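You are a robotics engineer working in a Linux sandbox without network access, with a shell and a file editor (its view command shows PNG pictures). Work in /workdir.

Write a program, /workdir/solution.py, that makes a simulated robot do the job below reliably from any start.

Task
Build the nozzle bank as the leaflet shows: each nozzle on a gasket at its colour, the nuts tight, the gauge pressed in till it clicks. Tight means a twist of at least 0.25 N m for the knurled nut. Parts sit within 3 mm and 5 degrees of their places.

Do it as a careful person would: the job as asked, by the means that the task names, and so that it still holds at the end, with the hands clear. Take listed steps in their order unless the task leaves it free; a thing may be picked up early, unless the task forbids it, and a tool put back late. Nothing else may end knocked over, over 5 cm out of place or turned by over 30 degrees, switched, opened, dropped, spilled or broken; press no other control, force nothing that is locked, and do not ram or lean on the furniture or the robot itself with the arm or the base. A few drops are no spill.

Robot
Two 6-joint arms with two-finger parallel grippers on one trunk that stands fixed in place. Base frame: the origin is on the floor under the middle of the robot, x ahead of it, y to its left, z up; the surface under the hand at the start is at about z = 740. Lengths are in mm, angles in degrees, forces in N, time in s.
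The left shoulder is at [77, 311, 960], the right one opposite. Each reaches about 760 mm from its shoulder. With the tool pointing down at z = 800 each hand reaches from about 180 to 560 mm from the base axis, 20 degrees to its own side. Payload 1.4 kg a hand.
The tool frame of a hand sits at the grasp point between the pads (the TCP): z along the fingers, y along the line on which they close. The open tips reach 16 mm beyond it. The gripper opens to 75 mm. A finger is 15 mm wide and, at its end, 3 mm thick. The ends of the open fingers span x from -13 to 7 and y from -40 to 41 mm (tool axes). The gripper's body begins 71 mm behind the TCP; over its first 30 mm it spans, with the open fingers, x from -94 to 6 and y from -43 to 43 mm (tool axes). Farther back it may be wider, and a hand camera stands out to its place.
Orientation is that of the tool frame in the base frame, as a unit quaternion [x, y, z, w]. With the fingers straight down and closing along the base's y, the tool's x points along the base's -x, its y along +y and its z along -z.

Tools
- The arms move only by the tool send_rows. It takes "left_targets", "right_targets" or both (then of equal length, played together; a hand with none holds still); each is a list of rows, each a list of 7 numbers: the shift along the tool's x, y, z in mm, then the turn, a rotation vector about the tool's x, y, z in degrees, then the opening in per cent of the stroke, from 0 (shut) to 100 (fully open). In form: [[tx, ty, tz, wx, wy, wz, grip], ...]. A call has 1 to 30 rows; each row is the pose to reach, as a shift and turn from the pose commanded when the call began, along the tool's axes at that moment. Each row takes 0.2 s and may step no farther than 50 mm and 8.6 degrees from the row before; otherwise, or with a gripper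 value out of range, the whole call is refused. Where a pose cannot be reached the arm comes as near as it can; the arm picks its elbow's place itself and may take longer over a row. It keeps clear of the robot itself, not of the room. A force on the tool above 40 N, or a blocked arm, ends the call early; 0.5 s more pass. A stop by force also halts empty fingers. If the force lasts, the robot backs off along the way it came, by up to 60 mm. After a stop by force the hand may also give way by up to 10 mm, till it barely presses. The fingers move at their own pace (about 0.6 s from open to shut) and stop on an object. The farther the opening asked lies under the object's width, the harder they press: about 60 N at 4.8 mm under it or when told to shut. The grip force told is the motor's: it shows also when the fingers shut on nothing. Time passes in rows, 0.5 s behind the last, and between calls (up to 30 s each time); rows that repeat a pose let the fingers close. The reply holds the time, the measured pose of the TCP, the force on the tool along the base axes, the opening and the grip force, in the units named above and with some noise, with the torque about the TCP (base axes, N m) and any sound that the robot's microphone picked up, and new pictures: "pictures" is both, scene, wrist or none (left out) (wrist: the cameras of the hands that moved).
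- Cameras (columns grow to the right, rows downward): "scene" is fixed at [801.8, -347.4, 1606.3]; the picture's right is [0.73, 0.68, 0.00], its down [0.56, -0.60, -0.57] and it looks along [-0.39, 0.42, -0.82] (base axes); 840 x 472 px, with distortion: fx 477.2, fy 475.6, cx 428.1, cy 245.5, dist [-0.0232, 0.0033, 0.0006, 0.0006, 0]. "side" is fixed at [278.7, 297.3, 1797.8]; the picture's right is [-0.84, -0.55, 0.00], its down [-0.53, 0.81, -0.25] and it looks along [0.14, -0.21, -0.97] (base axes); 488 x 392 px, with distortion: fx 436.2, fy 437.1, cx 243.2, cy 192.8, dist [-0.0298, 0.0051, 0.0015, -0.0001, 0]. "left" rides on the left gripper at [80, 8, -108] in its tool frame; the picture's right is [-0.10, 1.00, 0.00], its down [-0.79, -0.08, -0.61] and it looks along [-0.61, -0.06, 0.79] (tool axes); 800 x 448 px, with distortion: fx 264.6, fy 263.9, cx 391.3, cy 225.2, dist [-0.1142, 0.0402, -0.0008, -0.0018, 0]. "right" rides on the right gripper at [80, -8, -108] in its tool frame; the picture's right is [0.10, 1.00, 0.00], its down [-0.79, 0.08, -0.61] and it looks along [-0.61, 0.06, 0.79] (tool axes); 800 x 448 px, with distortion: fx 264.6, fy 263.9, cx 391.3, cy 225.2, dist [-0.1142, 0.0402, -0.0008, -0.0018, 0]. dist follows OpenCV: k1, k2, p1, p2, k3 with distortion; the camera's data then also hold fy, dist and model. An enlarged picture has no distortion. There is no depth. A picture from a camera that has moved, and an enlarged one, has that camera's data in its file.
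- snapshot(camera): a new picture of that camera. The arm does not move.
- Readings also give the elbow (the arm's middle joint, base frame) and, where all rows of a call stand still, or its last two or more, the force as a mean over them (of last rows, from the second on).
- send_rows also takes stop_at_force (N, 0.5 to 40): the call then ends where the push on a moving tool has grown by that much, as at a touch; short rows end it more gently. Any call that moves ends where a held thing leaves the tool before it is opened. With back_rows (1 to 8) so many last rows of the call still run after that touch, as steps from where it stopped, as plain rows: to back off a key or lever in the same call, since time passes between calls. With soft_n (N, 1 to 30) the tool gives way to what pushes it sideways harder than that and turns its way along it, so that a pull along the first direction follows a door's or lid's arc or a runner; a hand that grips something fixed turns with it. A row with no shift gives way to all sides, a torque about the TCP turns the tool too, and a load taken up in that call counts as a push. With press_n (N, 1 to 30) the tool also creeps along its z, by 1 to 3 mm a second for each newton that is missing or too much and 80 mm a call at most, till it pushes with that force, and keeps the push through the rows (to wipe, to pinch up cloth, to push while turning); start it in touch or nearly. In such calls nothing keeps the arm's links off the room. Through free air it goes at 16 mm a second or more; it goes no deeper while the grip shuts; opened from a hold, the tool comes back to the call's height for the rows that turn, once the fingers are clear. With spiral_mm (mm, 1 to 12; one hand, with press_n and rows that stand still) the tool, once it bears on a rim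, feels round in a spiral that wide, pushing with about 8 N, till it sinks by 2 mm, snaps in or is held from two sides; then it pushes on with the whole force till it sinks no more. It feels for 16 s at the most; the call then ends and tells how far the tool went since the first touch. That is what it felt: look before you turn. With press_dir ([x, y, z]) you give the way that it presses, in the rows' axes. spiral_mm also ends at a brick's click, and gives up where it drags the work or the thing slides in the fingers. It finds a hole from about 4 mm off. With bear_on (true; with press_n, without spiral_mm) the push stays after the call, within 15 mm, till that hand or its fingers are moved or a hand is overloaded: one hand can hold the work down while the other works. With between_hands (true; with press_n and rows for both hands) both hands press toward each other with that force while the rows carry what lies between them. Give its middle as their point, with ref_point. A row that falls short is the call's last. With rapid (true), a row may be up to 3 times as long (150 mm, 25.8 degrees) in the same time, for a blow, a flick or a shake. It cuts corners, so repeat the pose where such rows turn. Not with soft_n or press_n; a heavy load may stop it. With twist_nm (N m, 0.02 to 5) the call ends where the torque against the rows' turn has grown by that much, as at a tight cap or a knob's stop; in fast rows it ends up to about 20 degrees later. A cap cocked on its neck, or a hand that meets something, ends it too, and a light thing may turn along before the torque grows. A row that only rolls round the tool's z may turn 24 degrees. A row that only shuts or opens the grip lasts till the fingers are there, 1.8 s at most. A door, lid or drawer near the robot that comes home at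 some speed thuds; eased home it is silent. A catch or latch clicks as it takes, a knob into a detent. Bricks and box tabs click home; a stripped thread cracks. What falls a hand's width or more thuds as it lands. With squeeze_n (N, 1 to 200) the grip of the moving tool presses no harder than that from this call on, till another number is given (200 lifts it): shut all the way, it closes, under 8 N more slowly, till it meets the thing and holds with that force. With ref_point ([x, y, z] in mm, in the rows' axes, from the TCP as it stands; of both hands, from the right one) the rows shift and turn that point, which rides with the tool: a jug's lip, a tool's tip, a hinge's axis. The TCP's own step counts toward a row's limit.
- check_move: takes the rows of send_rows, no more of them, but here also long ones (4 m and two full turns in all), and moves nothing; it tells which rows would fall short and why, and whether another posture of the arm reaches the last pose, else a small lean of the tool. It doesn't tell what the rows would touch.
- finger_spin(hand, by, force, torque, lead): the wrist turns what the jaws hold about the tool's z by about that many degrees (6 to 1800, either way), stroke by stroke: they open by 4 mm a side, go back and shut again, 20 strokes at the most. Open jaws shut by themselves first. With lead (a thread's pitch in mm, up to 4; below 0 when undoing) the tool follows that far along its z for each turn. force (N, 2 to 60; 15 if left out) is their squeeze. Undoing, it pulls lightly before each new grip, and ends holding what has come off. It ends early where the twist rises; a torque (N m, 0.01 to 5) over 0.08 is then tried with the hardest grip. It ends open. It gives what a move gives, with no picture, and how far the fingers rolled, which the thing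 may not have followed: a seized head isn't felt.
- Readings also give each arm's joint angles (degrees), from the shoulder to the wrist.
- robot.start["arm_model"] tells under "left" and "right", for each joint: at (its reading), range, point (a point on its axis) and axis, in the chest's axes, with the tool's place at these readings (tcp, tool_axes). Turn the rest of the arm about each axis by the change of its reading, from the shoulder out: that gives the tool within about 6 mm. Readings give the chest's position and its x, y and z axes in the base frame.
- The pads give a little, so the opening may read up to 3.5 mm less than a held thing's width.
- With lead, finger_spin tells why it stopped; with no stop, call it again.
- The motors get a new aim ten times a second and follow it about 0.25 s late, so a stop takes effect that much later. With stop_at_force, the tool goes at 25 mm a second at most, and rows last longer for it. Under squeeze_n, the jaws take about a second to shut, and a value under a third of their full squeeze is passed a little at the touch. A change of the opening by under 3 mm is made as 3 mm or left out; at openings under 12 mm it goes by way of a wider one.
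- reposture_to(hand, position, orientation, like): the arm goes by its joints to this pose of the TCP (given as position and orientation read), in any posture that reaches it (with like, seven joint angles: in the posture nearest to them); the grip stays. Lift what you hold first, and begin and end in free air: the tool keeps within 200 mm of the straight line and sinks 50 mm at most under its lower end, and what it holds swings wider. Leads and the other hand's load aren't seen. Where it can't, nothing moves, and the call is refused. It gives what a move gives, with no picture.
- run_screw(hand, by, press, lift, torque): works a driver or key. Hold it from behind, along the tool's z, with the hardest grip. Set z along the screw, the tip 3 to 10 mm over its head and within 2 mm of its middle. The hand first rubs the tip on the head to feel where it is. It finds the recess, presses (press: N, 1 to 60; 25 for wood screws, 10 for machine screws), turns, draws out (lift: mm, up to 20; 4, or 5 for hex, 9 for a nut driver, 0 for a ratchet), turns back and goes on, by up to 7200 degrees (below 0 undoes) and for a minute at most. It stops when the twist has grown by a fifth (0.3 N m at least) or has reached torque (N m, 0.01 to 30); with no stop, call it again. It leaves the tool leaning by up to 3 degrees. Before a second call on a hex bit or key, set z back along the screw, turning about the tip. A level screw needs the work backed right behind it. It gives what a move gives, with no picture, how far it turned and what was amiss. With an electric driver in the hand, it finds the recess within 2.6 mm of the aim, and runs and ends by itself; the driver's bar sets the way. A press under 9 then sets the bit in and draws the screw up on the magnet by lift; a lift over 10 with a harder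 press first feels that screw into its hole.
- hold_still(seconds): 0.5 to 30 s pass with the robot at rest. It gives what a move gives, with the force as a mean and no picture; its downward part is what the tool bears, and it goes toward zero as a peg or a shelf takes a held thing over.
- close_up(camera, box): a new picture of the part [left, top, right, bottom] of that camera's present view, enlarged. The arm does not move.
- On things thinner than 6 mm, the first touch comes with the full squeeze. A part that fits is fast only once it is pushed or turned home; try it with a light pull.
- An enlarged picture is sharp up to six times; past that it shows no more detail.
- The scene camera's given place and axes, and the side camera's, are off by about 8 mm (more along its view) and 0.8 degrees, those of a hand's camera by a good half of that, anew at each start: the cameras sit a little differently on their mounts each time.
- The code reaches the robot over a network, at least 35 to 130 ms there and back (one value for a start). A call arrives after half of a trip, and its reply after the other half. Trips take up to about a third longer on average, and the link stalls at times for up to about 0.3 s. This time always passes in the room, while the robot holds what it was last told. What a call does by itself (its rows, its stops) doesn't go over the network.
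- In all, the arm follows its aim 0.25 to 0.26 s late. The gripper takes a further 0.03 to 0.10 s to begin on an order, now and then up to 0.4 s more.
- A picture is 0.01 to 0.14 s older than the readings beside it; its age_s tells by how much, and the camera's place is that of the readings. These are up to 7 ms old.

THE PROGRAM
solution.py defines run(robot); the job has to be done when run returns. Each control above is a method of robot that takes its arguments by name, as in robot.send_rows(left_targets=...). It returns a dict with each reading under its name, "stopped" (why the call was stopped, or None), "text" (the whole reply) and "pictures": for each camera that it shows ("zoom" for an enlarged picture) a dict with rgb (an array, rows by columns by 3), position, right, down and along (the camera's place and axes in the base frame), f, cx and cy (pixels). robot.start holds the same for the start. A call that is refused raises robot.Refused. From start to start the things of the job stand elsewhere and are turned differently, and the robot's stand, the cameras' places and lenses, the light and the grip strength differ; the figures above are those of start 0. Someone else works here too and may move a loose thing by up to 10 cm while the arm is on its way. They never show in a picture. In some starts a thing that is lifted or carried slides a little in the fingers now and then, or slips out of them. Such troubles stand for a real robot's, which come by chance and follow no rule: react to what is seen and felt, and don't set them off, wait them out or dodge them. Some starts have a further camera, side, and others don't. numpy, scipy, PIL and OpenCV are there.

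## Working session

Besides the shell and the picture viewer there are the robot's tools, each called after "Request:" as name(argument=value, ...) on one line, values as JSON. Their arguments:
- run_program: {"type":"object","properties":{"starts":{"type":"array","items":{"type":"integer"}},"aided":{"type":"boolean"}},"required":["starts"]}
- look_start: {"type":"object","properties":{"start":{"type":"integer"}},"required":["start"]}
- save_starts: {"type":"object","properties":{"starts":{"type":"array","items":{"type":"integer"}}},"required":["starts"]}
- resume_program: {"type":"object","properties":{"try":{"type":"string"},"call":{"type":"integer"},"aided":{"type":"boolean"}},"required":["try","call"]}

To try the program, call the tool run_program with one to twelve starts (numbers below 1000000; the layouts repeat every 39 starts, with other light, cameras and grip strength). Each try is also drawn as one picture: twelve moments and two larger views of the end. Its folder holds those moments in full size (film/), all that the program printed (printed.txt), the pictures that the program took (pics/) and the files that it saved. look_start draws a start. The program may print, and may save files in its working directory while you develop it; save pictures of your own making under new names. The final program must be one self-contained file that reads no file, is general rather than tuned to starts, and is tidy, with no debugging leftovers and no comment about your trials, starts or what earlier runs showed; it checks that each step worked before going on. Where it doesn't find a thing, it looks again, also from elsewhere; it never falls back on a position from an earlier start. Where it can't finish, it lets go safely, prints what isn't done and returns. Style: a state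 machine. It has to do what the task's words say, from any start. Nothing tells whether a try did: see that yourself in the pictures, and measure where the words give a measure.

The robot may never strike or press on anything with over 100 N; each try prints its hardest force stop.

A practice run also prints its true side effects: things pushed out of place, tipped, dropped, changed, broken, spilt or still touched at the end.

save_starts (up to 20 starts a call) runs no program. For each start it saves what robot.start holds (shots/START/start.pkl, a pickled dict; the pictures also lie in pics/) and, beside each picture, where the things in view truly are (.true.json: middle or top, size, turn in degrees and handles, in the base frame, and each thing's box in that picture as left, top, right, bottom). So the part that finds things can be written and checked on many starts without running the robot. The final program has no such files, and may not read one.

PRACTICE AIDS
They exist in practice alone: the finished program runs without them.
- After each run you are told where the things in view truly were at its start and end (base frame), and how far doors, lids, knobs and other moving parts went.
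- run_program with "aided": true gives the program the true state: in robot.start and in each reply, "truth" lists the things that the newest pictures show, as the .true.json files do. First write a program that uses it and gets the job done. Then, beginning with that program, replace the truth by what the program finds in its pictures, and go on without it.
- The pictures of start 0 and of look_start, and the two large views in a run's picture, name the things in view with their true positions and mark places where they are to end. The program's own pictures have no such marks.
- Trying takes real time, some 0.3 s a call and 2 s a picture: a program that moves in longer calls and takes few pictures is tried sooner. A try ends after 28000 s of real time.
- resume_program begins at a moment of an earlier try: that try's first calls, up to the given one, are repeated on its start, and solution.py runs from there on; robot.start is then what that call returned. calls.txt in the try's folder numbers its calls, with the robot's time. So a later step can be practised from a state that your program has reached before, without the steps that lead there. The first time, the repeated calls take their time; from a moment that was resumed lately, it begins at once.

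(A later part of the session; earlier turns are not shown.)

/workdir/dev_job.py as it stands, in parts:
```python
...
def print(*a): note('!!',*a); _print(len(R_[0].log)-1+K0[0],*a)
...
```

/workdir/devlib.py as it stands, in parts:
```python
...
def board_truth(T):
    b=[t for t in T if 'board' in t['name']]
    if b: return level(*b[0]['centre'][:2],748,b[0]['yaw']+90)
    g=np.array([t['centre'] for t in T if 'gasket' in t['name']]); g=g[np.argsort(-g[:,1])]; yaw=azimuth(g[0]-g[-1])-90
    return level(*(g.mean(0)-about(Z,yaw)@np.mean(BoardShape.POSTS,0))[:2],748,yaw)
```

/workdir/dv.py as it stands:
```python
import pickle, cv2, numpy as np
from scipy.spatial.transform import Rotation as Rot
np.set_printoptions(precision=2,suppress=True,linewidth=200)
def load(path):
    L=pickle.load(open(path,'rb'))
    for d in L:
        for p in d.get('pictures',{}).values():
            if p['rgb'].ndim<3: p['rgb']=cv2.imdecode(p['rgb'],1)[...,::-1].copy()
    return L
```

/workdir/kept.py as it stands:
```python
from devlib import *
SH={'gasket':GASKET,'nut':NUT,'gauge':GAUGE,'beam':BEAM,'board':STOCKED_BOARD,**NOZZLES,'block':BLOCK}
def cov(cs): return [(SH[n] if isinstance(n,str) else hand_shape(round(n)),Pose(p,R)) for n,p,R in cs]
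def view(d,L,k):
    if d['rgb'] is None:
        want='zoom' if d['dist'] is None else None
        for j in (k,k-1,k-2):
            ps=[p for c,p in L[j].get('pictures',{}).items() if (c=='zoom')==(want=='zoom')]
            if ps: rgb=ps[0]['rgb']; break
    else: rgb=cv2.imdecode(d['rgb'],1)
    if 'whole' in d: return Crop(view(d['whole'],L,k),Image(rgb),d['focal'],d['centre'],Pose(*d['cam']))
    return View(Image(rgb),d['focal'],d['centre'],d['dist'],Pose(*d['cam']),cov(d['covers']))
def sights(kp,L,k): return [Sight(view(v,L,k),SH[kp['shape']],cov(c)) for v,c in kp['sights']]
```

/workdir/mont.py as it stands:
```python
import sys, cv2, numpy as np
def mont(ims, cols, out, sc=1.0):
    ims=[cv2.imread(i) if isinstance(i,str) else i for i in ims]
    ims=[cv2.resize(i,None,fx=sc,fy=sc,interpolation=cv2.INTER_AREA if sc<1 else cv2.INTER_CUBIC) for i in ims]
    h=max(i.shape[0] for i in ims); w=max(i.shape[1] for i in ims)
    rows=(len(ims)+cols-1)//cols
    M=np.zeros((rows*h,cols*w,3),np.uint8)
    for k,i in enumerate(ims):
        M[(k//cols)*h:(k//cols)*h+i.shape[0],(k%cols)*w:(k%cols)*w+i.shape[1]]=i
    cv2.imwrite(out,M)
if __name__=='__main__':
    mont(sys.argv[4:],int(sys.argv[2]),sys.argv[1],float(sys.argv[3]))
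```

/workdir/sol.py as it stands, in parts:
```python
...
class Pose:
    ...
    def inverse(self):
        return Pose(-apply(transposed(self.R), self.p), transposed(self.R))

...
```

```bash
cd /workdir; cat src/c_vision.py; cat dev_rec.py dev_job.py st.py
```

```text
# ---------------------------------------------------------------------------- vision

DIRECTIONS = 8
COLOURS = ("yellow", "red", "green", "blue", "pale", "grey", "dark")


def ramp(values, low, high):
    return np.clip((values - low) / (high - low), 0, 1)


def sample(image, pixels):
    pixels = pixels.astype(np.float32)
    return cv2.remap(image, pixels[..., 0], pixels[..., 1], cv2.INTER_LINEAR, borderMode=cv2.BORDER_REPLICATE)


class Image:
    """Pixels, with the maps of edges and colours that are drawn from them."""

    def __init__(self, rgb):
        self.rgb = np.ascontiguousarray(rgb)
        self.size = np.array(rgb.shape[1::-1])

    @cached_property
    def lab(self):
        lab = cv2.cvtColor(self.rgb.astype(np.float32) / 255, cv2.COLOR_RGB2Lab)
        return cv2.GaussianBlur(lab, (0, 0), 0.7)

    @property
    def chroma(self):
        """Logarithms of red and of blue against green, which shadows leave alone."""
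        logs = np.log(cv2.GaussianBlur(self.rgb.astype(np.float32), (0, 0), 0.7) + 10)
        return logs[..., 0] - logs[..., 1], logs[..., 2] - logs[..., 1]

    def colours(self):
        (red, blue), light = self.chroma, self.lab[..., 0]
        bluish = np.maximum(ramp(red, -0.5, -0.7), ramp(red, -0.12, -0.22) * ramp(light, 43, 54))
        return {"yellow": ramp(blue, -0.15, -0.35) * ramp(red, -0.2, -0.08) * ramp(red + 0.25 * blue, 0.35, 0.2),
                "red": ramp(red + 0.25 * blue, 0.2, 0.4),
                "green": ramp(red, -0.17, -0.3) * ramp(blue, -0.14, -0.25),
                "blue": bluish * ramp(blue, 0, 0.08),
                "pale": ramp(light, 35, 55) * ramp(np.hypot(red, blue), 0.25, 0.12),
                "grey": ramp(light, 16, 26) * ramp(np.hypot(red, blue), 0.4, 0.28),
                "dark": ramp(light, 28, 16)}

    @cached_property
    def maps(self):
        """One map per edge direction, then one per colour, all from 0 to 255."""
        gx, gy = (cv2.Sobel(self.lab, -1, dx, 1 - dx) / 8 for dx in (1, 0))
        xx, xy, yy = (gx * gx).sum(2), (gx * gy).sum(2), (gy * gy).sum(2)
        normals = heading(np.arange(DIRECTIONS) * 180 / DIRECTIONS).astype(np.float32)
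        slopes = np.sqrt(abs(np.array([xx * c * c + 2 * xy * c * s + yy * s * s for c, s, _ in normals])))
        edges = np.minimum(slopes / 4, 1) * (slopes >= 0.9 * slopes.max(0))
        return np.array([(255 * m).astype(np.uint8) for m in (*edges, *map(self.colours().get, COLOURS))])

    def colour(self, name):
        return self.maps[DIRECTIONS + COLOURS.index(name)] / 255

    def spread(self, width):
        """The maps, smeared over so many pixels."""
        kernel = np.ones((width | 1, width | 1), np.uint8)
        return np.array([cv2.GaussianBlur(cv2.dilate(m, kernel) if k < DIRECTIONS else m, (0, 0), 0.3 + width / 2)
                         for k, m in enumerate(self.maps)])


class View:
    """An image with its lens, the camera's pose, and the things that stand in its way."""

    def __init__(self, image, focal, centre, distortion, camera, covers=()):
        self.image, self.focal, self.centre, self.distortion = image, focal, centre, distortion
        self.camera, self.covers = camera, list(covers)

    @classmethod
    def of(cls, picture, camera=None, covers=()):
        if camera is None:
            axes = np.array([picture["right"], picture["down"], picture["along"]]).T
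            camera = Pose(picture["position"], turn(turn_vector(axes)))
        focal = np.array([picture["f"], picture.get("fy", picture["f"])])
        centre = np.array([picture["cx"], picture["cy"]])
        return cls(Image(picture["rgb"]), focal, centre, picture.get("dist"), camera, covers)

    def within(self, frame):
        """The same view, told in another frame."""
        back = frame.inverse()
        covers = [(shape, back @ pose) for shape, pose in self.covers]
        return View(self.image, self.focal, self.centre, self.distortion, back @ self.camera, covers)

    def project(self, points):
        local = (points - self.camera.p) @ self.camera.R
        flat = local[..., :2] / np.maximum(local[..., 2:], 1)
        if self.distortion is not None:
            k1, k2, p1, p2 = self.distortion[:4]
            a, b = flat[..., 0], flat[..., 1]
            r2 = a * a + b * b
            radial = 1 + r2 * (k1 + k2 * r2) + 2 * (p1 * b + p2 * a)
            flat = np.stack([a * radial + p2 * r2, b * radial + p1 * r2], -1)
        return flat * self.focal + self.centre

    def scale(self, point):
        """Pixels per mm at a point."""
        return self.focal[0] / norm(point - self.camera.p)

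    def shows(self, points, covers=()):
        pixels = self.project(points)
        shown = ((pixels > 3) & (pixels < self.image.size - 4)).all(-1)
        shown &= angle(points - self.camera.p, self.camera.axis) < 63
        for shape, pose in [*self.covers, *covers]:
            back = pose.inverse()
            shown[shown] = ~shape.hides(back(points[shown]), back(self.camera.p))
        return shown

    def plan(self, xs, ys, z):
        """The picture laid flat on a level plane, with the mask of what it shows."""
        points = grid(xs, ys, [z])
        pixels = self.project(points).reshape(len(xs), len(ys), 2)
        return Image(sample(self.image.rgb, pixels)), self.shows(points).reshape(len(xs), len(ys))

    def crop(self, point, radius, finest=3.0):
        """A small view without distortion that looks straight at a point."""
        scale = min(self.scale(point) * 1.3, finest)
        half, focal = int(radius * scale) + 6, scale * norm(point - self.camera.p)
        camera = Pose(self.camera.p, swing(self.camera.axis, point - self.camera.p) @ self.camera.R)
        steps = np.arange(-half, half + 1)
        rays = camera(grid(steps, steps, [focal])[:, [1, 0, 2]] / scale).reshape(len(steps), len(steps), 3)
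        blur = max(0.4 * self.scale(point) / scale, 0.1)
        rgb = sample(cv2.GaussianBlur(self.image.rgb, (0, 0), blur), self.project(rays))
        return Crop(self, Image(rgb), np.array([focal, focal]), np.array([half, half]), camera)


class Crop(View):
    def __init__(self, whole, image, focal, centre, camera):
        super().__init__(image, focal, centre, None, camera)
        self.whole = whole

    def shows(self, points, covers=()):
        return super().shows(points) & self.whole.shows(points, covers)


class Fit:
    """A pose found in pictures; score is the share of the shape that they bear out."""

    def __init__(self, pose, score=0.0, shown=0.0, information=None):
        self.pose, self.score, self.shown, self.information = pose, score, shown, information


class Sight:
    """A shape as one view shows it."""

    def __init__(self, view, shape, covers=()):
        self.view, self.shape, self.covers = view, shape, covers

    def outline(self, pose):
        """Edge points that show, their normals in the picture, and their share of all."""
        points, tangents = self.shape.edges(pose.inverse()(self.view.camera.p))
        points, tangents = pose(points), tangents @ pose.R.T
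        shown = self.view.shows(points, self.covers)
        points, tangents = points[shown], tangents[shown]
        along = unit(self.view.project(points + 0.01 * tangents) - self.view.project(points))
        return points, along[:, ::-1] * [1, -1], shown.mean()

    def patches(self, pose):
        """Coloured points that show, and the maps they belong to."""
        eye, points, layers = pose.inverse()(self.view.camera.p), [np.zeros((0, 3))], []
        for colour, patch in self.shape.patches.items():
            facing = angle(self.shape.outward(patch), eye - patch) < 70
            patch = pose(patch[facing & ~self.shape.hides(patch, eye)])
            points.append(patch[self.view.shows(patch, self.covers)])
            layers += [DIRECTIONS + COLOURS.index(colour)] * len(points[-1])
        return np.vstack(points), np.array(layers, int)

    def features(self, pose):
        """Points of edges and patches, their maps and their weights."""
        points, normals, _ = self.outline(pose)
        layers = np.round(azimuth(normals) * DIRECTIONS / 180).astype(int) % DIRECTIONS
        kinds = [(p[::1 + len(p) // 150], k[::1 + len(p) // 150], weight)
                 for p, k, weight in ((points, layers, 0.65), (*self.patches(pose), 0.35))]
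        weights = [np.full(len(p), weight / max(len(p), 12)) for p, _, weight in kinds]
        return np.vstack([k[0] for k in kinds]), np.concatenate([k[1] for k in kinds]), np.concatenate(weights)

    def read(self, maps, points, layers):
        pixels = np.clip(self.view.project(points).round(), 0, self.view.image.size - 1).astype(int)
        return maps[layers, pixels[..., 1], pixels[..., 0]] / 255

    def colours(self, pose):
        return self.read(self.view.image.maps, *self.patches(pose))

    def nearest_edges(self, pixels, normals, window):
        """Along each normal: the offset of the likeliest edge, and its strength."""
        offsets = np.arange(-window - 1, window + 1.01, 0.5)
        rays = pixels[:, None] + offsets[:, None] * normals[:, None]
        along = (normals[:, ::-1] * [1, -1])[:, None]
        profile = sum(sample(self.view.image.lab, rays + k * along) for k in (-1, 0, 1)) / 3
        slope = norm(profile[:, 2:] - profile[:, :-2])
        before, here, after, offsets = slope[:, :-2], slope[:, 1:-1], slope[:, 2:], offsets[2:-2]
        merit = np.sqrt(here) * np.exp(-0.5 * (offsets / (0.6 * window)) ** 2) * (here >= before) * (here > after)
        pick = np.arange(len(pixels)), merit.argmax(1)
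        bend = np.minimum(before[pick] - 2 * here[pick] + after[pick], -1e-6)
        fine = np.clip(0.5 * (before[pick] - after[pick]) / bend, -0.5, 0.5)
        return offsets[pick[1]] + 0.5 * fine, here[pick] * (merit[pick] > 0)

    def equations(self, pose, pivot, window):
        """Per edge point: how a step moves it across its edge, how far off it is, and its weight."""
        points, normals, shown = self.outline(pose)
        if len(points) < 8:
            return np.zeros((0, 6)), np.zeros(0), np.zeros(0), shown
        pixels = self.view.project(points)
        offsets, strength = self.nearest_edges(pixels, normals, window)
        nudged = Pose().moved(np.eye(6) * 0.01, pivot)(points)
        slopes = ((self.view.project(nudged) - pixels) * normals).sum(2).T / 0.01
        return slopes, offsets, ramp(strength, 0.7, 4), shown


class Matcher:
    """Lays a shape over its sights. Spreads are six deviations: shifts, then turns about the pivot."""

    def __init__(self, sights, pivot=None):
        self.sights, self.fixed_pivot = sights, pivot
        self.random = np.random.default_rng(0)

    def pivot(self, pose):
        return pose(self.sights[0].shape.middle) if self.fixed_pivot is None else self.fixed_pivot

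    def search(self, guesses, spread, tries, keep):
        """The most likely poses about the guesses, by random search from coarse to fine."""
        runs = [(0, guess, [s.features(guess) for s in self.sights], np.zeros((1, 6))) for guess in guesses]
        runs = [run for run in runs if len(run[2][0][0]) > 10]
        if not runs:
            return []
        points, view = runs[0][2][0][0], self.sights[0].view
        trial = Pose().moved(self.random.normal(size=(30, 6)) * spread, self.pivot(runs[0][1]))
        scatter = np.median(norm(view.project(trial(points)) - view.project(points)))
        widths = [w for w in (11, 7, 4, 2) if w < scatter / 2.2] + [1]
        for stage, width in enumerate(widths):
            share = 1.0 if stage == 0 else min(0.6, 1.2 * widths[stage - 1] / scatter)
            scored, spread_maps = [], [sight.view.image.spread(width) for sight in self.sights]
            for _, guess, features, best in runs:
                steps = best[self.random.integers(len(best), size=tries)]
                steps = np.vstack([best, steps + self.random.normal(size=(tries, 6)) * spread * share])
                moves = Pose().moved(steps, self.pivot(guess))
                scores = np.mean([sight.read(maps, moves(points), layers) @ weights for sight, maps,
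                                  (points, layers, weights) in zip(self.sights, spread_maps, features)], 0)
                scores -= 0.004 * ((steps / np.maximum(spread, 1e-3)) ** 2).sum(1)
                scored.append((scores.max(), guess, features, steps[np.argsort(-scores)[:10]]))
            runs = sorted(scored, key=lambda run: -run[0])[:keep if stage else 2 * keep]
        return [(guess.moved(best[0], self.pivot(guess)), guess) for _, guess, _, best in runs[:keep]]

    def refine(self, pose, prior, spread, windows=(4, 3, 2, 2)):
        """Pulls the pose onto the edges, held to the prior within the spread."""
        hold = np.diag(1 / np.maximum(spread, 1e-3) ** 2)
        for window in windows:
            pivot = self.pivot(pose)
            *columns, shown = zip(*(sight.equations(pose, pivot, window) for sight in self.sights))
            slopes, offsets, weights = map(np.concatenate, columns)
            if not len(offsets):
                return Fit(pose)
            drift = np.r_[pivot - (prior @ pose.inverse())(pivot), pose.minus(prior)[3:]]
            step, trust = np.zeros(6), 6 * min(1, 50 * len(self.sights) / len(offsets))
            for _ in range(5):
                robust = weights / (1 + ((offsets - slopes @ step) / (0.25 * window)) ** 2)
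                information = trust * (slopes.T * robust) @ slopes
                step = np.linalg.solve(information + hold, trust * slopes.T @ (robust * offsets) - hold @ drift)
            pose = pose.moved(step, pivot)
        score = (weights * np.exp(-0.5 * ((offsets - slopes @ step) / 0.8) ** 2)).sum() / (len(offsets) + 12)
        colours = np.concatenate([sight.colours(pose) for sight in self.sights])
        if len(colours) > 3:
            score *= 0.3 + 0.7 * ramp(colours.mean(), 0, 0.6)
        return Fit(pose, score, max(shown), information)

    def find(self, guesses, spread, tries=400, keep=2):
        spread = np.array(spread, float)
        fits = [self.refine(pose, guess, spread) for pose, guess in self.search(guesses, spread, tries, keep)]
        return best_of(fits, guesses[0])


def best_of(fits, otherwise=None):
    return max(fits, key=lambda fit: fit.score, default=Fit(otherwise))


def find_board(view):
    """The board's pose from a fixed camera: a blue rectangle on the pale table."""
    cell, xs, ys = 4, np.arange(100, 1050, 4), np.arange(-700, 750, 4)
    image, shown = view.plan(xs, ys, BOARD_Z)
    (red, blue), light = image.chroma, image.lab[..., 0]
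    evidence = ramp(blue - red, 0.2, 0.35) * (blue > 0.05) - (blue - red < 0.15) * ramp(light, 30, 45) * (red < 0)
    evidence, half = (evidence * shown).astype(np.float32), 105
    cells, best = grid(*[np.arange(-half, half + 1) * cell] * 2, [0]), (-np.inf, None)
    for yaw in range(-24, 25, 2):
        outside = (abs(cells @ about(Z, yaw)) - BoardShape.HALF).max(1).reshape(2 * half + 1, -1)
        pattern = np.where(outside <= 0, 1, -1.0 * (outside < 40)).astype(np.float32)
        match = cv2.filter2D(evidence, -1, pattern, borderType=cv2.BORDER_CONSTANT)
        i, j = np.unravel_index(match.argmax(), match.shape)
        if match[i, j] > best[0]:
            best = match[i, j], level(xs[i], ys[j], BOARD_Z, yaw)
    return Matcher([Sight(view, STOCKED_BOARD)]).find([best[1]], [8, 8, 4, 0.4, 0.4, 1.2], 1500, 1)
# ---- development recorder
import pickle, time
np.set_printoptions(precision=1,suppress=True,linewidth=220)
class Recorder:
    def __init__(s,robot):
        s._f=open('log.tmp','wb'); s._n=0; s._r=robot; s.start=robot.start; s.Refused=robot.Refused; s.log=[]; s.truth=robot.start.get('truth'); s._add('start',{},robot.start)
    def _add(s,name,kw,r):
        d={a:b for a,b in r.items() if a!='pictures'}
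        d['pictures']={c:{a:(cv2.imencode('.png',b[...,::-1])[1] if a=='rgb' else b) for a,b in p.items()} for c,p in r.get('pictures',{}).items()}
        d['call']=name; d['kw']=kw; s._flush(); s.log.append(d)
        if r.get('truth'): s.truth=r['truth']
    def __getattr__(s,name):
        def call(**kw):
            try: r=getattr(s._r,name)(**kw)
            except s.Refused as e: s.log.append(dict(call=name,kw=kw,refused=str(e))); raise
            s._add(name,kw,r); s.ms=(getattr(s,'ms',[]) if 'ms' in vars(s) else [])[-6:]+[max((r.get(a+'_moment',[0]*3)[2] for a in ('left','right')),key=abs)]; s.peak=s.ms[:-2]; return r
        return call
    def _flush(s):
        while s._n<len(s.log): pickle.dump(s.log[s._n],s._f); s.log[s._n]=None; s._n+=1
    def save(s):
        import os
        s._flush(); s._f.close(); f=open('log.tmp','rb'); pickle.dump([pickle.load(f) for _ in range(s._n)],open('log.pkl','wb')); os.remove('log.tmp')
# ---- development hooks
import traceback
def _wrap(cls,name,after=None,before=None):
    f=getattr(cls,name)
    def g(s,*a,**k):
        if before: before(s,*a,**k)
        r=f(s,*a,**k)
        if after: after(s,r,*a,**k)
        return r
    g.__name__=name; setattr(cls,name,g)
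R_=[None]; NOTES=[]
def note(*a):
    t=' '.join(str(x) for x in a); NOTES.append(f"{len(R_[0].log)-1+K0[0]} {t}"); open('notes.txt','a').write(NOTES[-1]+'\n')
def keep(**k): R_[0].log.append(dict(call='keep',**k)) if 0 else R_[0].log[-1].setdefault('keep',[]).append(k)
NAMES={BLOCK:'block',NUT:'nut',GASKET:'gasket',GAUGE:'gauge',BEAM:'beam',STOCKED_BOARD:'board',**{v:k for k,v in NOZZLES.items()}}
def _cov(cs): return [(NAMES.get(sh) or 2*sh.half,p.p,p.R) for sh,p in cs]
def _view(v):
    d=dict(focal=v.focal,centre=v.centre,dist=v.distortion,cam=(v.camera.p,v.camera.R),covers=_cov(v.covers),rgb=cv2.imencode('.png',v.image.rgb)[1] if v.image.size[0]!=800 else None,size=v.image.size)
    if hasattr(v,'whole'): d['whole']=_view(v.whole)
    return d
def _find(s,r,guesses,spread,*a,**k):
    n=NAMES.get(s.sights[0].shape)
    if QUIET[0] or r.pose is None: return
    note('  fit',n,f'{r.score:.2f} {r.shown:.2f}',r.pose.minus(guesses[0]))
    keep(shape=n,pose=(r.pose.p,r.pose.R),guess=(guesses[0].p,guesses[0].R),score=r.score,spread=spread,sights=[(_view(x.view),_cov(x.covers)) for x in s.sights])
QUIET=[0]
_wrap(Matcher,'find',_find)
def _q(v):
    def f(*a,**k): QUIET[0]=v
    return f
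_wrap(Search,'parts',_q(0),_q(1)); _wrap(Hand,'calibrate',_q(0),_q(1))
_wrap(Arm,'settle',lambda s,r,g,*a,**k: note('  settle',g.minus(s.tool)))
_wrap(Arm,'set_opening',lambda s,r,o,**k: note('  shut',s.opening,s.reply[s.name+'_finger_force']) if o==0 else 0)
_wrap(Hand,'stroke',lambda s,r,nut,ends,sq,lim: note('  stroke',sq,round(r[0],1),r[1],R_[0].peak,s.arm.tool(GRIPS[NUT].pad)-nut.pose(GRIPS[NUT].point)))
_wrap(Hand,'sits',lambda s,r,p,v: note('  sits',p.name,p.port,r,p.fast))
_wrap(Hand,'press',lambda s,r: note('  press',r,s.height_on_block()))
_wrap(Hand,'lift_block',lambda s,r,h: note('  lifted',h,(s.arm.tool@s.arm.held.in_hand).p,round((s.arm.tool@s.arm.held.in_hand).tilt,1),s.arm.q,s.arm.load))
_wrap(Hand,'insert',lambda s,r,seat,like: note('  insert',seat.port,r,(seat.pose(s.world.block).inverse()@s.arm.tool@s.arm.held.in_hand).p))
_wrap(Hand,'height_on_block',lambda s,r: note('  height',round(r,1)))
_wrap(Hand,'reach_round',lambda s,r,t,tool: note('  round',s.arm.name,t.name,round(180-tool.tilt),s.arm.tool.inverse()(t.pose(t.grip.point))-t.grip.pad))
for _n in ('survey','inspect','slide_block','fetch_block','pick','set_down','fit','tighten','recover','finish'):
    _wrap(Job,_n,None,lambda s,_n=_n: note(_n.upper(),getattr(getattr(s,'part',0),'name','') if _n!='survey' else ''))
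_wrap(Job,'survey',lambda s,r: note('  missing',[p.name for p in s.world.parts if p.pose is None],[len(a.sightings) for a in s.arms]))
_wrap(Hand,'leave_block',lambda s,r: note('  left block',s.world.block.pose.p,round(s.world.block.pose.yaw)))
_wrap(Job,'take_block',lambda s,r: note('  to',s.station.p,round(s.station.yaw)))
MOST_IN_A_ROW,MOST_SETBACKS=4,9
ARMF=('mount','errors','sightings','friction','trim','play','grip','load','q','aim','opening')
def _pk(v): return ('P',np.array(v.p),np.array(v.R)) if isinstance(v,Pose) else v
def _un(v): return Pose(v[1],v[2]) if isinstance(v,tuple) and len(v)==3 and isinstance(v[0],str) else v
def _things(w): return [w.board,w.block,*w.fixtures,*w.parts]
def _save(job):
    st=dict(start={k:ST0[0][k] for k in ('arm_model','chest position')},arms=[{f:_pk(getattr(a,f)) for f in ARMF} for a in job.arms],
            things=[{k:_pk(v) for k,v in vars(t).items() if k not in ('shape','grip')} for t in _things(job.world)],parked=[h.parked for h in job.hands])
    pickle.dump(st,open(f'state_{len(R_[0].log)-1+K0[0]}.pkl','wb'))
_wrap(Job,'choose',None,_save)
ST0=[None]; K0=[0]
def _resume(robot):
    st=pickle.loads(RESUME[1]); K0[0]=RESUME[0]; robot.start={**robot.start,**st['start']}; ST0[0]=robot.start
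    job=Job(robot)
    for a,d in zip(job.arms,st['arms']):
        for f,v in d.items(): setattr(a,f,_un(v))
    def begin():
        job.set_up(_un(st['things'][0]['pose']))
        for t,d in zip(_things(job.world),st['things']):
            for f,v in d.items(): setattr(t,f,_un(v))
        for h,p in zip(job.hands,st['parked']): h.parked=p
        job.hand=job.hands[0]; job.surveys=1
        return job.choose
    job.find_bench=begin
    return job
_print=print
def print(*a): note('!!',*a); _print(len(R_[0].log)-1+K0[0],*a)
def run(robot):
    robot=R_[0]=Recorder(robot)
    ST0[0]=robot.start
    try: (_resume(robot) if 'RESUME' in globals() else Job(robot)).run()
    except Exception: _print(traceback.format_exc()[-1200:])
    finally: robot.save(); open('notes.txt','w').write('\n'.join(NOTES))
from devlib import *
class FR:
    def __init__(s,st): s.start=st
    class Refused(Exception): pass
def _un(v): return Pose(v[1],v[2]) if isinstance(v,tuple) and len(v)==3 and isinstance(v[0],str) else v
def state(run,k):
    st=pickle.load(open(sorted(glob.glob(f'runs/{run}*/state_{k}.pkl'))[0],'rb'))
    s0=pickle.load(open('shots/0/start.pkl','rb')); job=Job(FR({**s0,**st['start']}))
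    for a,d in zip(job.arms,st['arms']):
        for f,v in d.items(): setattr(a,f,_un(v))
    job.set_up(_un(st['things'][0]['pose'])); w=job.world
    for t,d in zip([w.board,w.block,*w.fixtures,*w.parts],st['things']):
        for f,v in d.items(): setattr(t,f,_un(v))
    return job
def rundir(run): return sorted(glob.glob(f'runs/{run}*'))[0]
def views(job,L,a,b):
    out=[]
    for d in L[a:b+1]:
        if 'left_position' not in d: continue
        for arm in job.arms:
            arm.take(d)
            if arm.name in d['pictures']: arm.shot=Shot(d['pictures'][arm.name],arm.q,arm.play,arm.opening); out.append(arm.view_of(arm.shot))
    return out
```

```bash
cd /workdir; cp -r src src_bak7; cat t50.py; echo ------; cat t51.py; cat devlib.py; cat ed.py; cat build.py
```

```text
from kept import *
D=pickle.load(open('gask.pkl','rb')); ims=[]; rows=[]
def setup(d):
    V=View(Image(d['whole']),d['wf'],d['wc'],d['wd'],Pose(*d['wcam']),cov(d['wcov'])); B=Pose(*d['pose'])
    port=min(PORT_X,key=lambda c:angle(B([PORT_X[c],PORT_Y,56])-V.camera.p,d['axis']))
    place=B([PORT_X[port],PORT_Y,52]); n=sum('gasket' in a and norm(np.array(c)[:2]-place[:2])<14 and abs(c[2]-794)<5.5 for a,c in d['truth'])
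    covers=[(s,p) for s,p in cov(d['cov']) if not(s is GASKET and norm(p.p-place)<10)]
    return V,B,port,place,n,covers
if __name__=='__main__':
  for d in D:
    V,B,port,place,n,covers=setup(d); x=PORT_X[port]
    def lum(pts):
        P=B(pts); ok=V.shows(P,covers+[(BLOCK,B)])
        return (np.median(sample(V.image.lab,V.project(P[ok])[None])[0],0),ok.mean()) if ok.sum()>5 else (np.full(3,np.nan),0)
    a,sh=lum(rings((53.5,10,x,PORT_Y),(53.5,11.5,x,PORT_Y))); b,_=lum(np.vstack([grid([x-27,x-24,x+24,x+27],np.arange(-14,26,4),[36.5])]))
    rows.append((d['kind'],n,a,b,sh)); 
    print(d['run'],d['k'],d['kind'],n,'ann',a.round(),'top',b.round(),'ratio %.2f'%(a[0]/b[0]),'sh %.2f'%sh,'view %.0f'%angle(V.camera.p-place,Z))
------
from kept import *
ims=[]
for r in sorted(glob.glob('runs/02[138]_*')):
    if not glob.glob(r+'/log.pkl'): continue
    L=load(r+'/log.pkl'); cnt=0
    for k,d in enumerate(L):
        ks=d.get('keep',[]) if d else []
        names=[x['shape'] for x in ks]
        if 'gasket' in names and 'block' in names and len(ks[names.index('block')]['sights'])==2 and names.index('gasket')>names.index('block'):
            b=ks[names.index('block')]; s=sights(b,L,k)[0]; V=s.view; B=Pose(*b['pose']); o=[]
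            for port,x in PORT_X.items():
                has=any(sh is GASKET and norm(p.p-B([x,PORT_Y,50]))<8 for sh,p in s.covers)
                covers=[(sh,p) for sh,p in s.covers if sh is not GASKET]
                def lum(pts):
                    P=B(pts); ok=V.shows(P,covers+[(BLOCK,B)])
                    return (np.median(sample(V.image.lab,V.project(P[ok])[None])[0],0),ok.mean()) if ok.sum()>5 else (np.full(3,np.nan),0)
                z=53.5 if has else 50.3
                a,sh=lum(rings((z,10,x,PORT_Y),(z,11.5,x,PORT_Y))); t,_=lum(np.vstack([grid([x-27,x-24,x+24,x+27],np.arange(-14,26,4),[36.5])]))
                if sh>.5: o.append(f"{'G' if has else 'b'} {a[0]/t[0]:.2f} db{a[2]-t[2]:+.1f}")
            print(r[5:],k,' | '.join(o))
            if cnt==0:
                c=V.crop(B([PORT_X['blue']+35,PORT_Y,50]),120,1.6); ims.append(cv2.resize(c.image.rgb[...,::-1],(300,300)))
            cnt+=1
            if cnt>1: break
    del L
mont(ims[:20],5,'v/a.png')
import build,pickle,json,glob,time,sys
open('/workdir/sol.py','w').write(build.source())
from sol import *
import sol
from dv import load
from mont import mont
from lay import truth
np.set_printoptions(precision=2,suppress=True,linewidth=200)
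def overlay(m,pose,sc=2,text=None,im=None,col=(255,0,255)):
    m=m.sights[0] if hasattr(m,'sights') else m
    v=m.view
    if im is None: im=cv2.resize(v.image.rgb[...,::-1],None,fx=sc,fy=sc,interpolation=cv2.INTER_CUBIC)
    for u in v.project(m.outline(pose)[0]): cv2.circle(im,tuple(np.round(((u+.5)*sc-.5)*8).astype(int)),9,col,-1,cv2.LINE_AA,3)
    if text: cv2.putText(im,text,(3,13),0,.45,(0,0,0),3); cv2.putText(im,text,(3,13),0,.45,(255,255,255),1)
    return im
def board_truth(T):
    b=[t for t in T if 'board' in t['name']]
    if b: return level(*b[0]['centre'][:2],748,b[0]['yaw']+90)
    g=np.array([t['centre'] for t in T if 'gasket' in t['name']]); g=g[np.argsort(-g[:,1])]; yaw=azimuth(g[0]-g[-1])-90
    return level(*(g.mean(0)-about(Z,yaw)@np.mean(BoardShape.POSTS,0))[:2],748,yaw)
def sub(f,a,b,n=1):
    s=open(f'/workdir/src/{f}.py').read(); assert s.count(a)>=1,(f,a); assert n==0 or s.count(a)==n,(f,a,s.count(a)); open(f'/workdir/src/{f}.py','w').write(s.replace(a,b))
import glob,sys
def source(upto='z'): return ''.join(open(f).read() for f in sorted(glob.glob('/workdir/src/*.py')) if f.split('/')[-1][0]<=upto)
if __name__=='__main__':
    s=source()
    for f in sys.argv[1:]: s+='\n\n'+open(f).read()
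    open('/workdir/solution.py','w').write(s); open('/workdir/sol.py','w').write(source())
```

```bash
cd /workdir; python3 - <<'E'
import json,glob,numpy as np
from collections import defaultdict
D=defaultdict(list)
for s in range(29):
    T={}
    for f in glob.glob(f'shots/{s}/pics/*.true.json'):
        j=json.load(open(f))
        for t in (j if isinstance(j,list) else j.get('things',j)):
            T[t['name']]=t
    if s==0: print(json.dumps(list(T.values())[0])); print(list(T))
    for k,t in T.items(): D[k].append(s)
for k,v in D.items(): print(k,len(v))
E
```

```text
{"name": "manifold block", "centre": [567.0, 34.0, 778.0], "size": [347.0, 64.0, 60.0], "yaw": -104.0, "tilt": 0, "foot_top_z": [748.0, 808.0], "box": [101, 270, 237, 317]}
['manifold block', 'white gasket', 'yellow nozzle', 'blue nozzle', 'green nozzle', 'red nozzle', 'knurled nut', 'vacuum gauge', 'nozzle bank board']
manifold block 29
white gasket 29
yellow nozzle 29
blue nozzle 29
green nozzle 29
red nozzle 29
knurled nut 29
vacuum gauge 29
nozzle bank board 22
gas meter 15
dust cap 6
```

```bash
cd /workdir; python3 - <<'E'
from devlib import *
for s in range(29):
    T={}
    allT=[]
    for f in glob.glob(f'shots/{s}/pics/*.true.json'):
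        j=json.load(open(f))
        for t in (j if isinstance(j,list) else j.get('things',j)):
            if not any(t['name']==u['name'] and t['centre']==u['centre'] for u in allT): allT.append(t)
    B=board_truth(allT)
    o=[f"{s} board {B.p[:2]} yaw {B.yaw:.0f}"]
    for t in allT:
        if t['name'] in('gas meter','dust cap'): o.append(f"{t['name']} abs {t['centre']} loc {B.inverse()(t['centre']).round()} size {t['size']} yaw {t['yaw']}")
    print(' | '.join(o))
E
```

```text
0 board [568.  55.] yaw 0
1 board [518. -45.] yaw 0 | gas meter abs [190.0, -835.0, 940.0] loc [-328. -790.  192.] size [214.0, 186.0, 280.0] yaw 180.0
2 board [568.   5.] yaw 0
3 board [518.  55.] yaw 0
4 board [618.  55.] yaw 0
5 board [571.  20.] yaw 0 | gas meter abs [240.0, -785.0, 940.0] loc [-331. -805.  192.] size [214.0, 186.0, 280.0] yaw 180.0
6 board [518. 105.] yaw 0
7 board [569. -13.] yaw 0 | gas meter abs [240.0, -785.0, 940.0] loc [-329. -772.  192.] size [214.0, 186.0, 280.0] yaw 180.0
8 board [568.  55.] yaw 0
9 board [618.  55.] yaw 0
10 board [522.  70.] yaw 1 | gas meter abs [190.0, -735.0, 940.0] loc [-346. -799.  192.] size [214.0, 186.0, 280.0] yaw 180.0
11 board [618. 105.] yaw 0 | gas meter abs [290.0, -685.0, 940.0] loc [-328. -790.  192.] size [214.0, 186.0, 280.0] yaw 180.0 | dust cap abs [355.0, -700.0, 1075.0] loc [-263. -805.  327.] size [43.0, 43.0, 16.0] yaw -180.0
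12 board [518.   5.] yaw 0 | gas meter abs [190.0, -785.0, 940.0] loc [-328. -790.  192.] size [214.0, 186.0, 280.0] yaw 180.0
13 board [518. 105.] yaw 0
14 board [568.  55.] yaw 0 | gas meter abs [240.0, -735.0, 940.0] loc [-328. -790.  192.] size [214.0, 186.0, 280.0] yaw 180.0
15 board [574.   4.] yaw 1 | gas meter abs [240.0, -785.0, 940.0] loc [-348. -783.  192.] size [214.0, 186.0, 280.0] yaw 180.0
16 board [518.  55.] yaw 0
17 board [618.46  49.75] yaw -1 | dust cap abs [225.0, -750.0, 1075.0] loc [-385. -804.  327.] size [43.0, 43.0, 16.0] yaw -180.0 | gas meter abs [290.0, -735.0, 940.0] loc [-320. -788.  192.] size [214.0, 186.0, 280.0] yaw 180.0
18 board [618. 155.] yaw 0
19 board [518.  55.] yaw 0 | gas meter abs [190.0, -735.0, 940.0] loc [-328. -790.  192.] size [214.0, 186.0, 280.0] yaw 180.0 | dust cap abs [255.0, -750.0, 1075.0] loc [-263. -805.  327.] size [43.0, 43.0, 16.0] yaw -180.0
20 board [622.  57.] yaw 0 | gas meter abs [290.0, -735.0, 940.0] loc [-332. -792.  192.] size [214.0, 186.0, 280.0] yaw 180.0 | dust cap abs [225.0, -750.0, 1075.0] loc [-397. -807.  327.] size [43.0, 43.0, 16.0] yaw -180.0
21 board [518.  55.] yaw 0
22 board [568.   5.] yaw 0
23 board [618. 155.] yaw 0 | gas meter abs [290.0, -635.0, 940.0] loc [-328. -790.  192.] size [214.0, 186.0, 280.0] yaw 180.0 | dust cap abs [355.0, -650.0, 1075.0] loc [-263. -805.  327.] size [43.0, 43.0, 16.0] yaw -180.0
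24 board [518.  55.] yaw 0
25 board [518.  55.] yaw 0 | gas meter abs [190.0, -735.0, 940.0] loc [-328. -790.  192.] size [214.0, 186.0, 280.0] yaw 180.0
26 board [613.79  50.51] yaw 1 | gas meter abs [290.0, -735.0, 940.0] loc [-340. -778.  192.] size [214.0, 186.0, 280.0] yaw 180.0 | dust cap abs [355.0, -750.0, 1075.0] loc [-276. -795.  327.] size [43.0, 43.0, 16.0] yaw -180.0
27 board [518.   3.] yaw 0
28 board [618.  55.] yaw 0 | gas meter abs [290.0, -735.0, 940.0] loc [-328. -790.  192.] size [214.0, 186.0, 280.0] yaw 180.0
```

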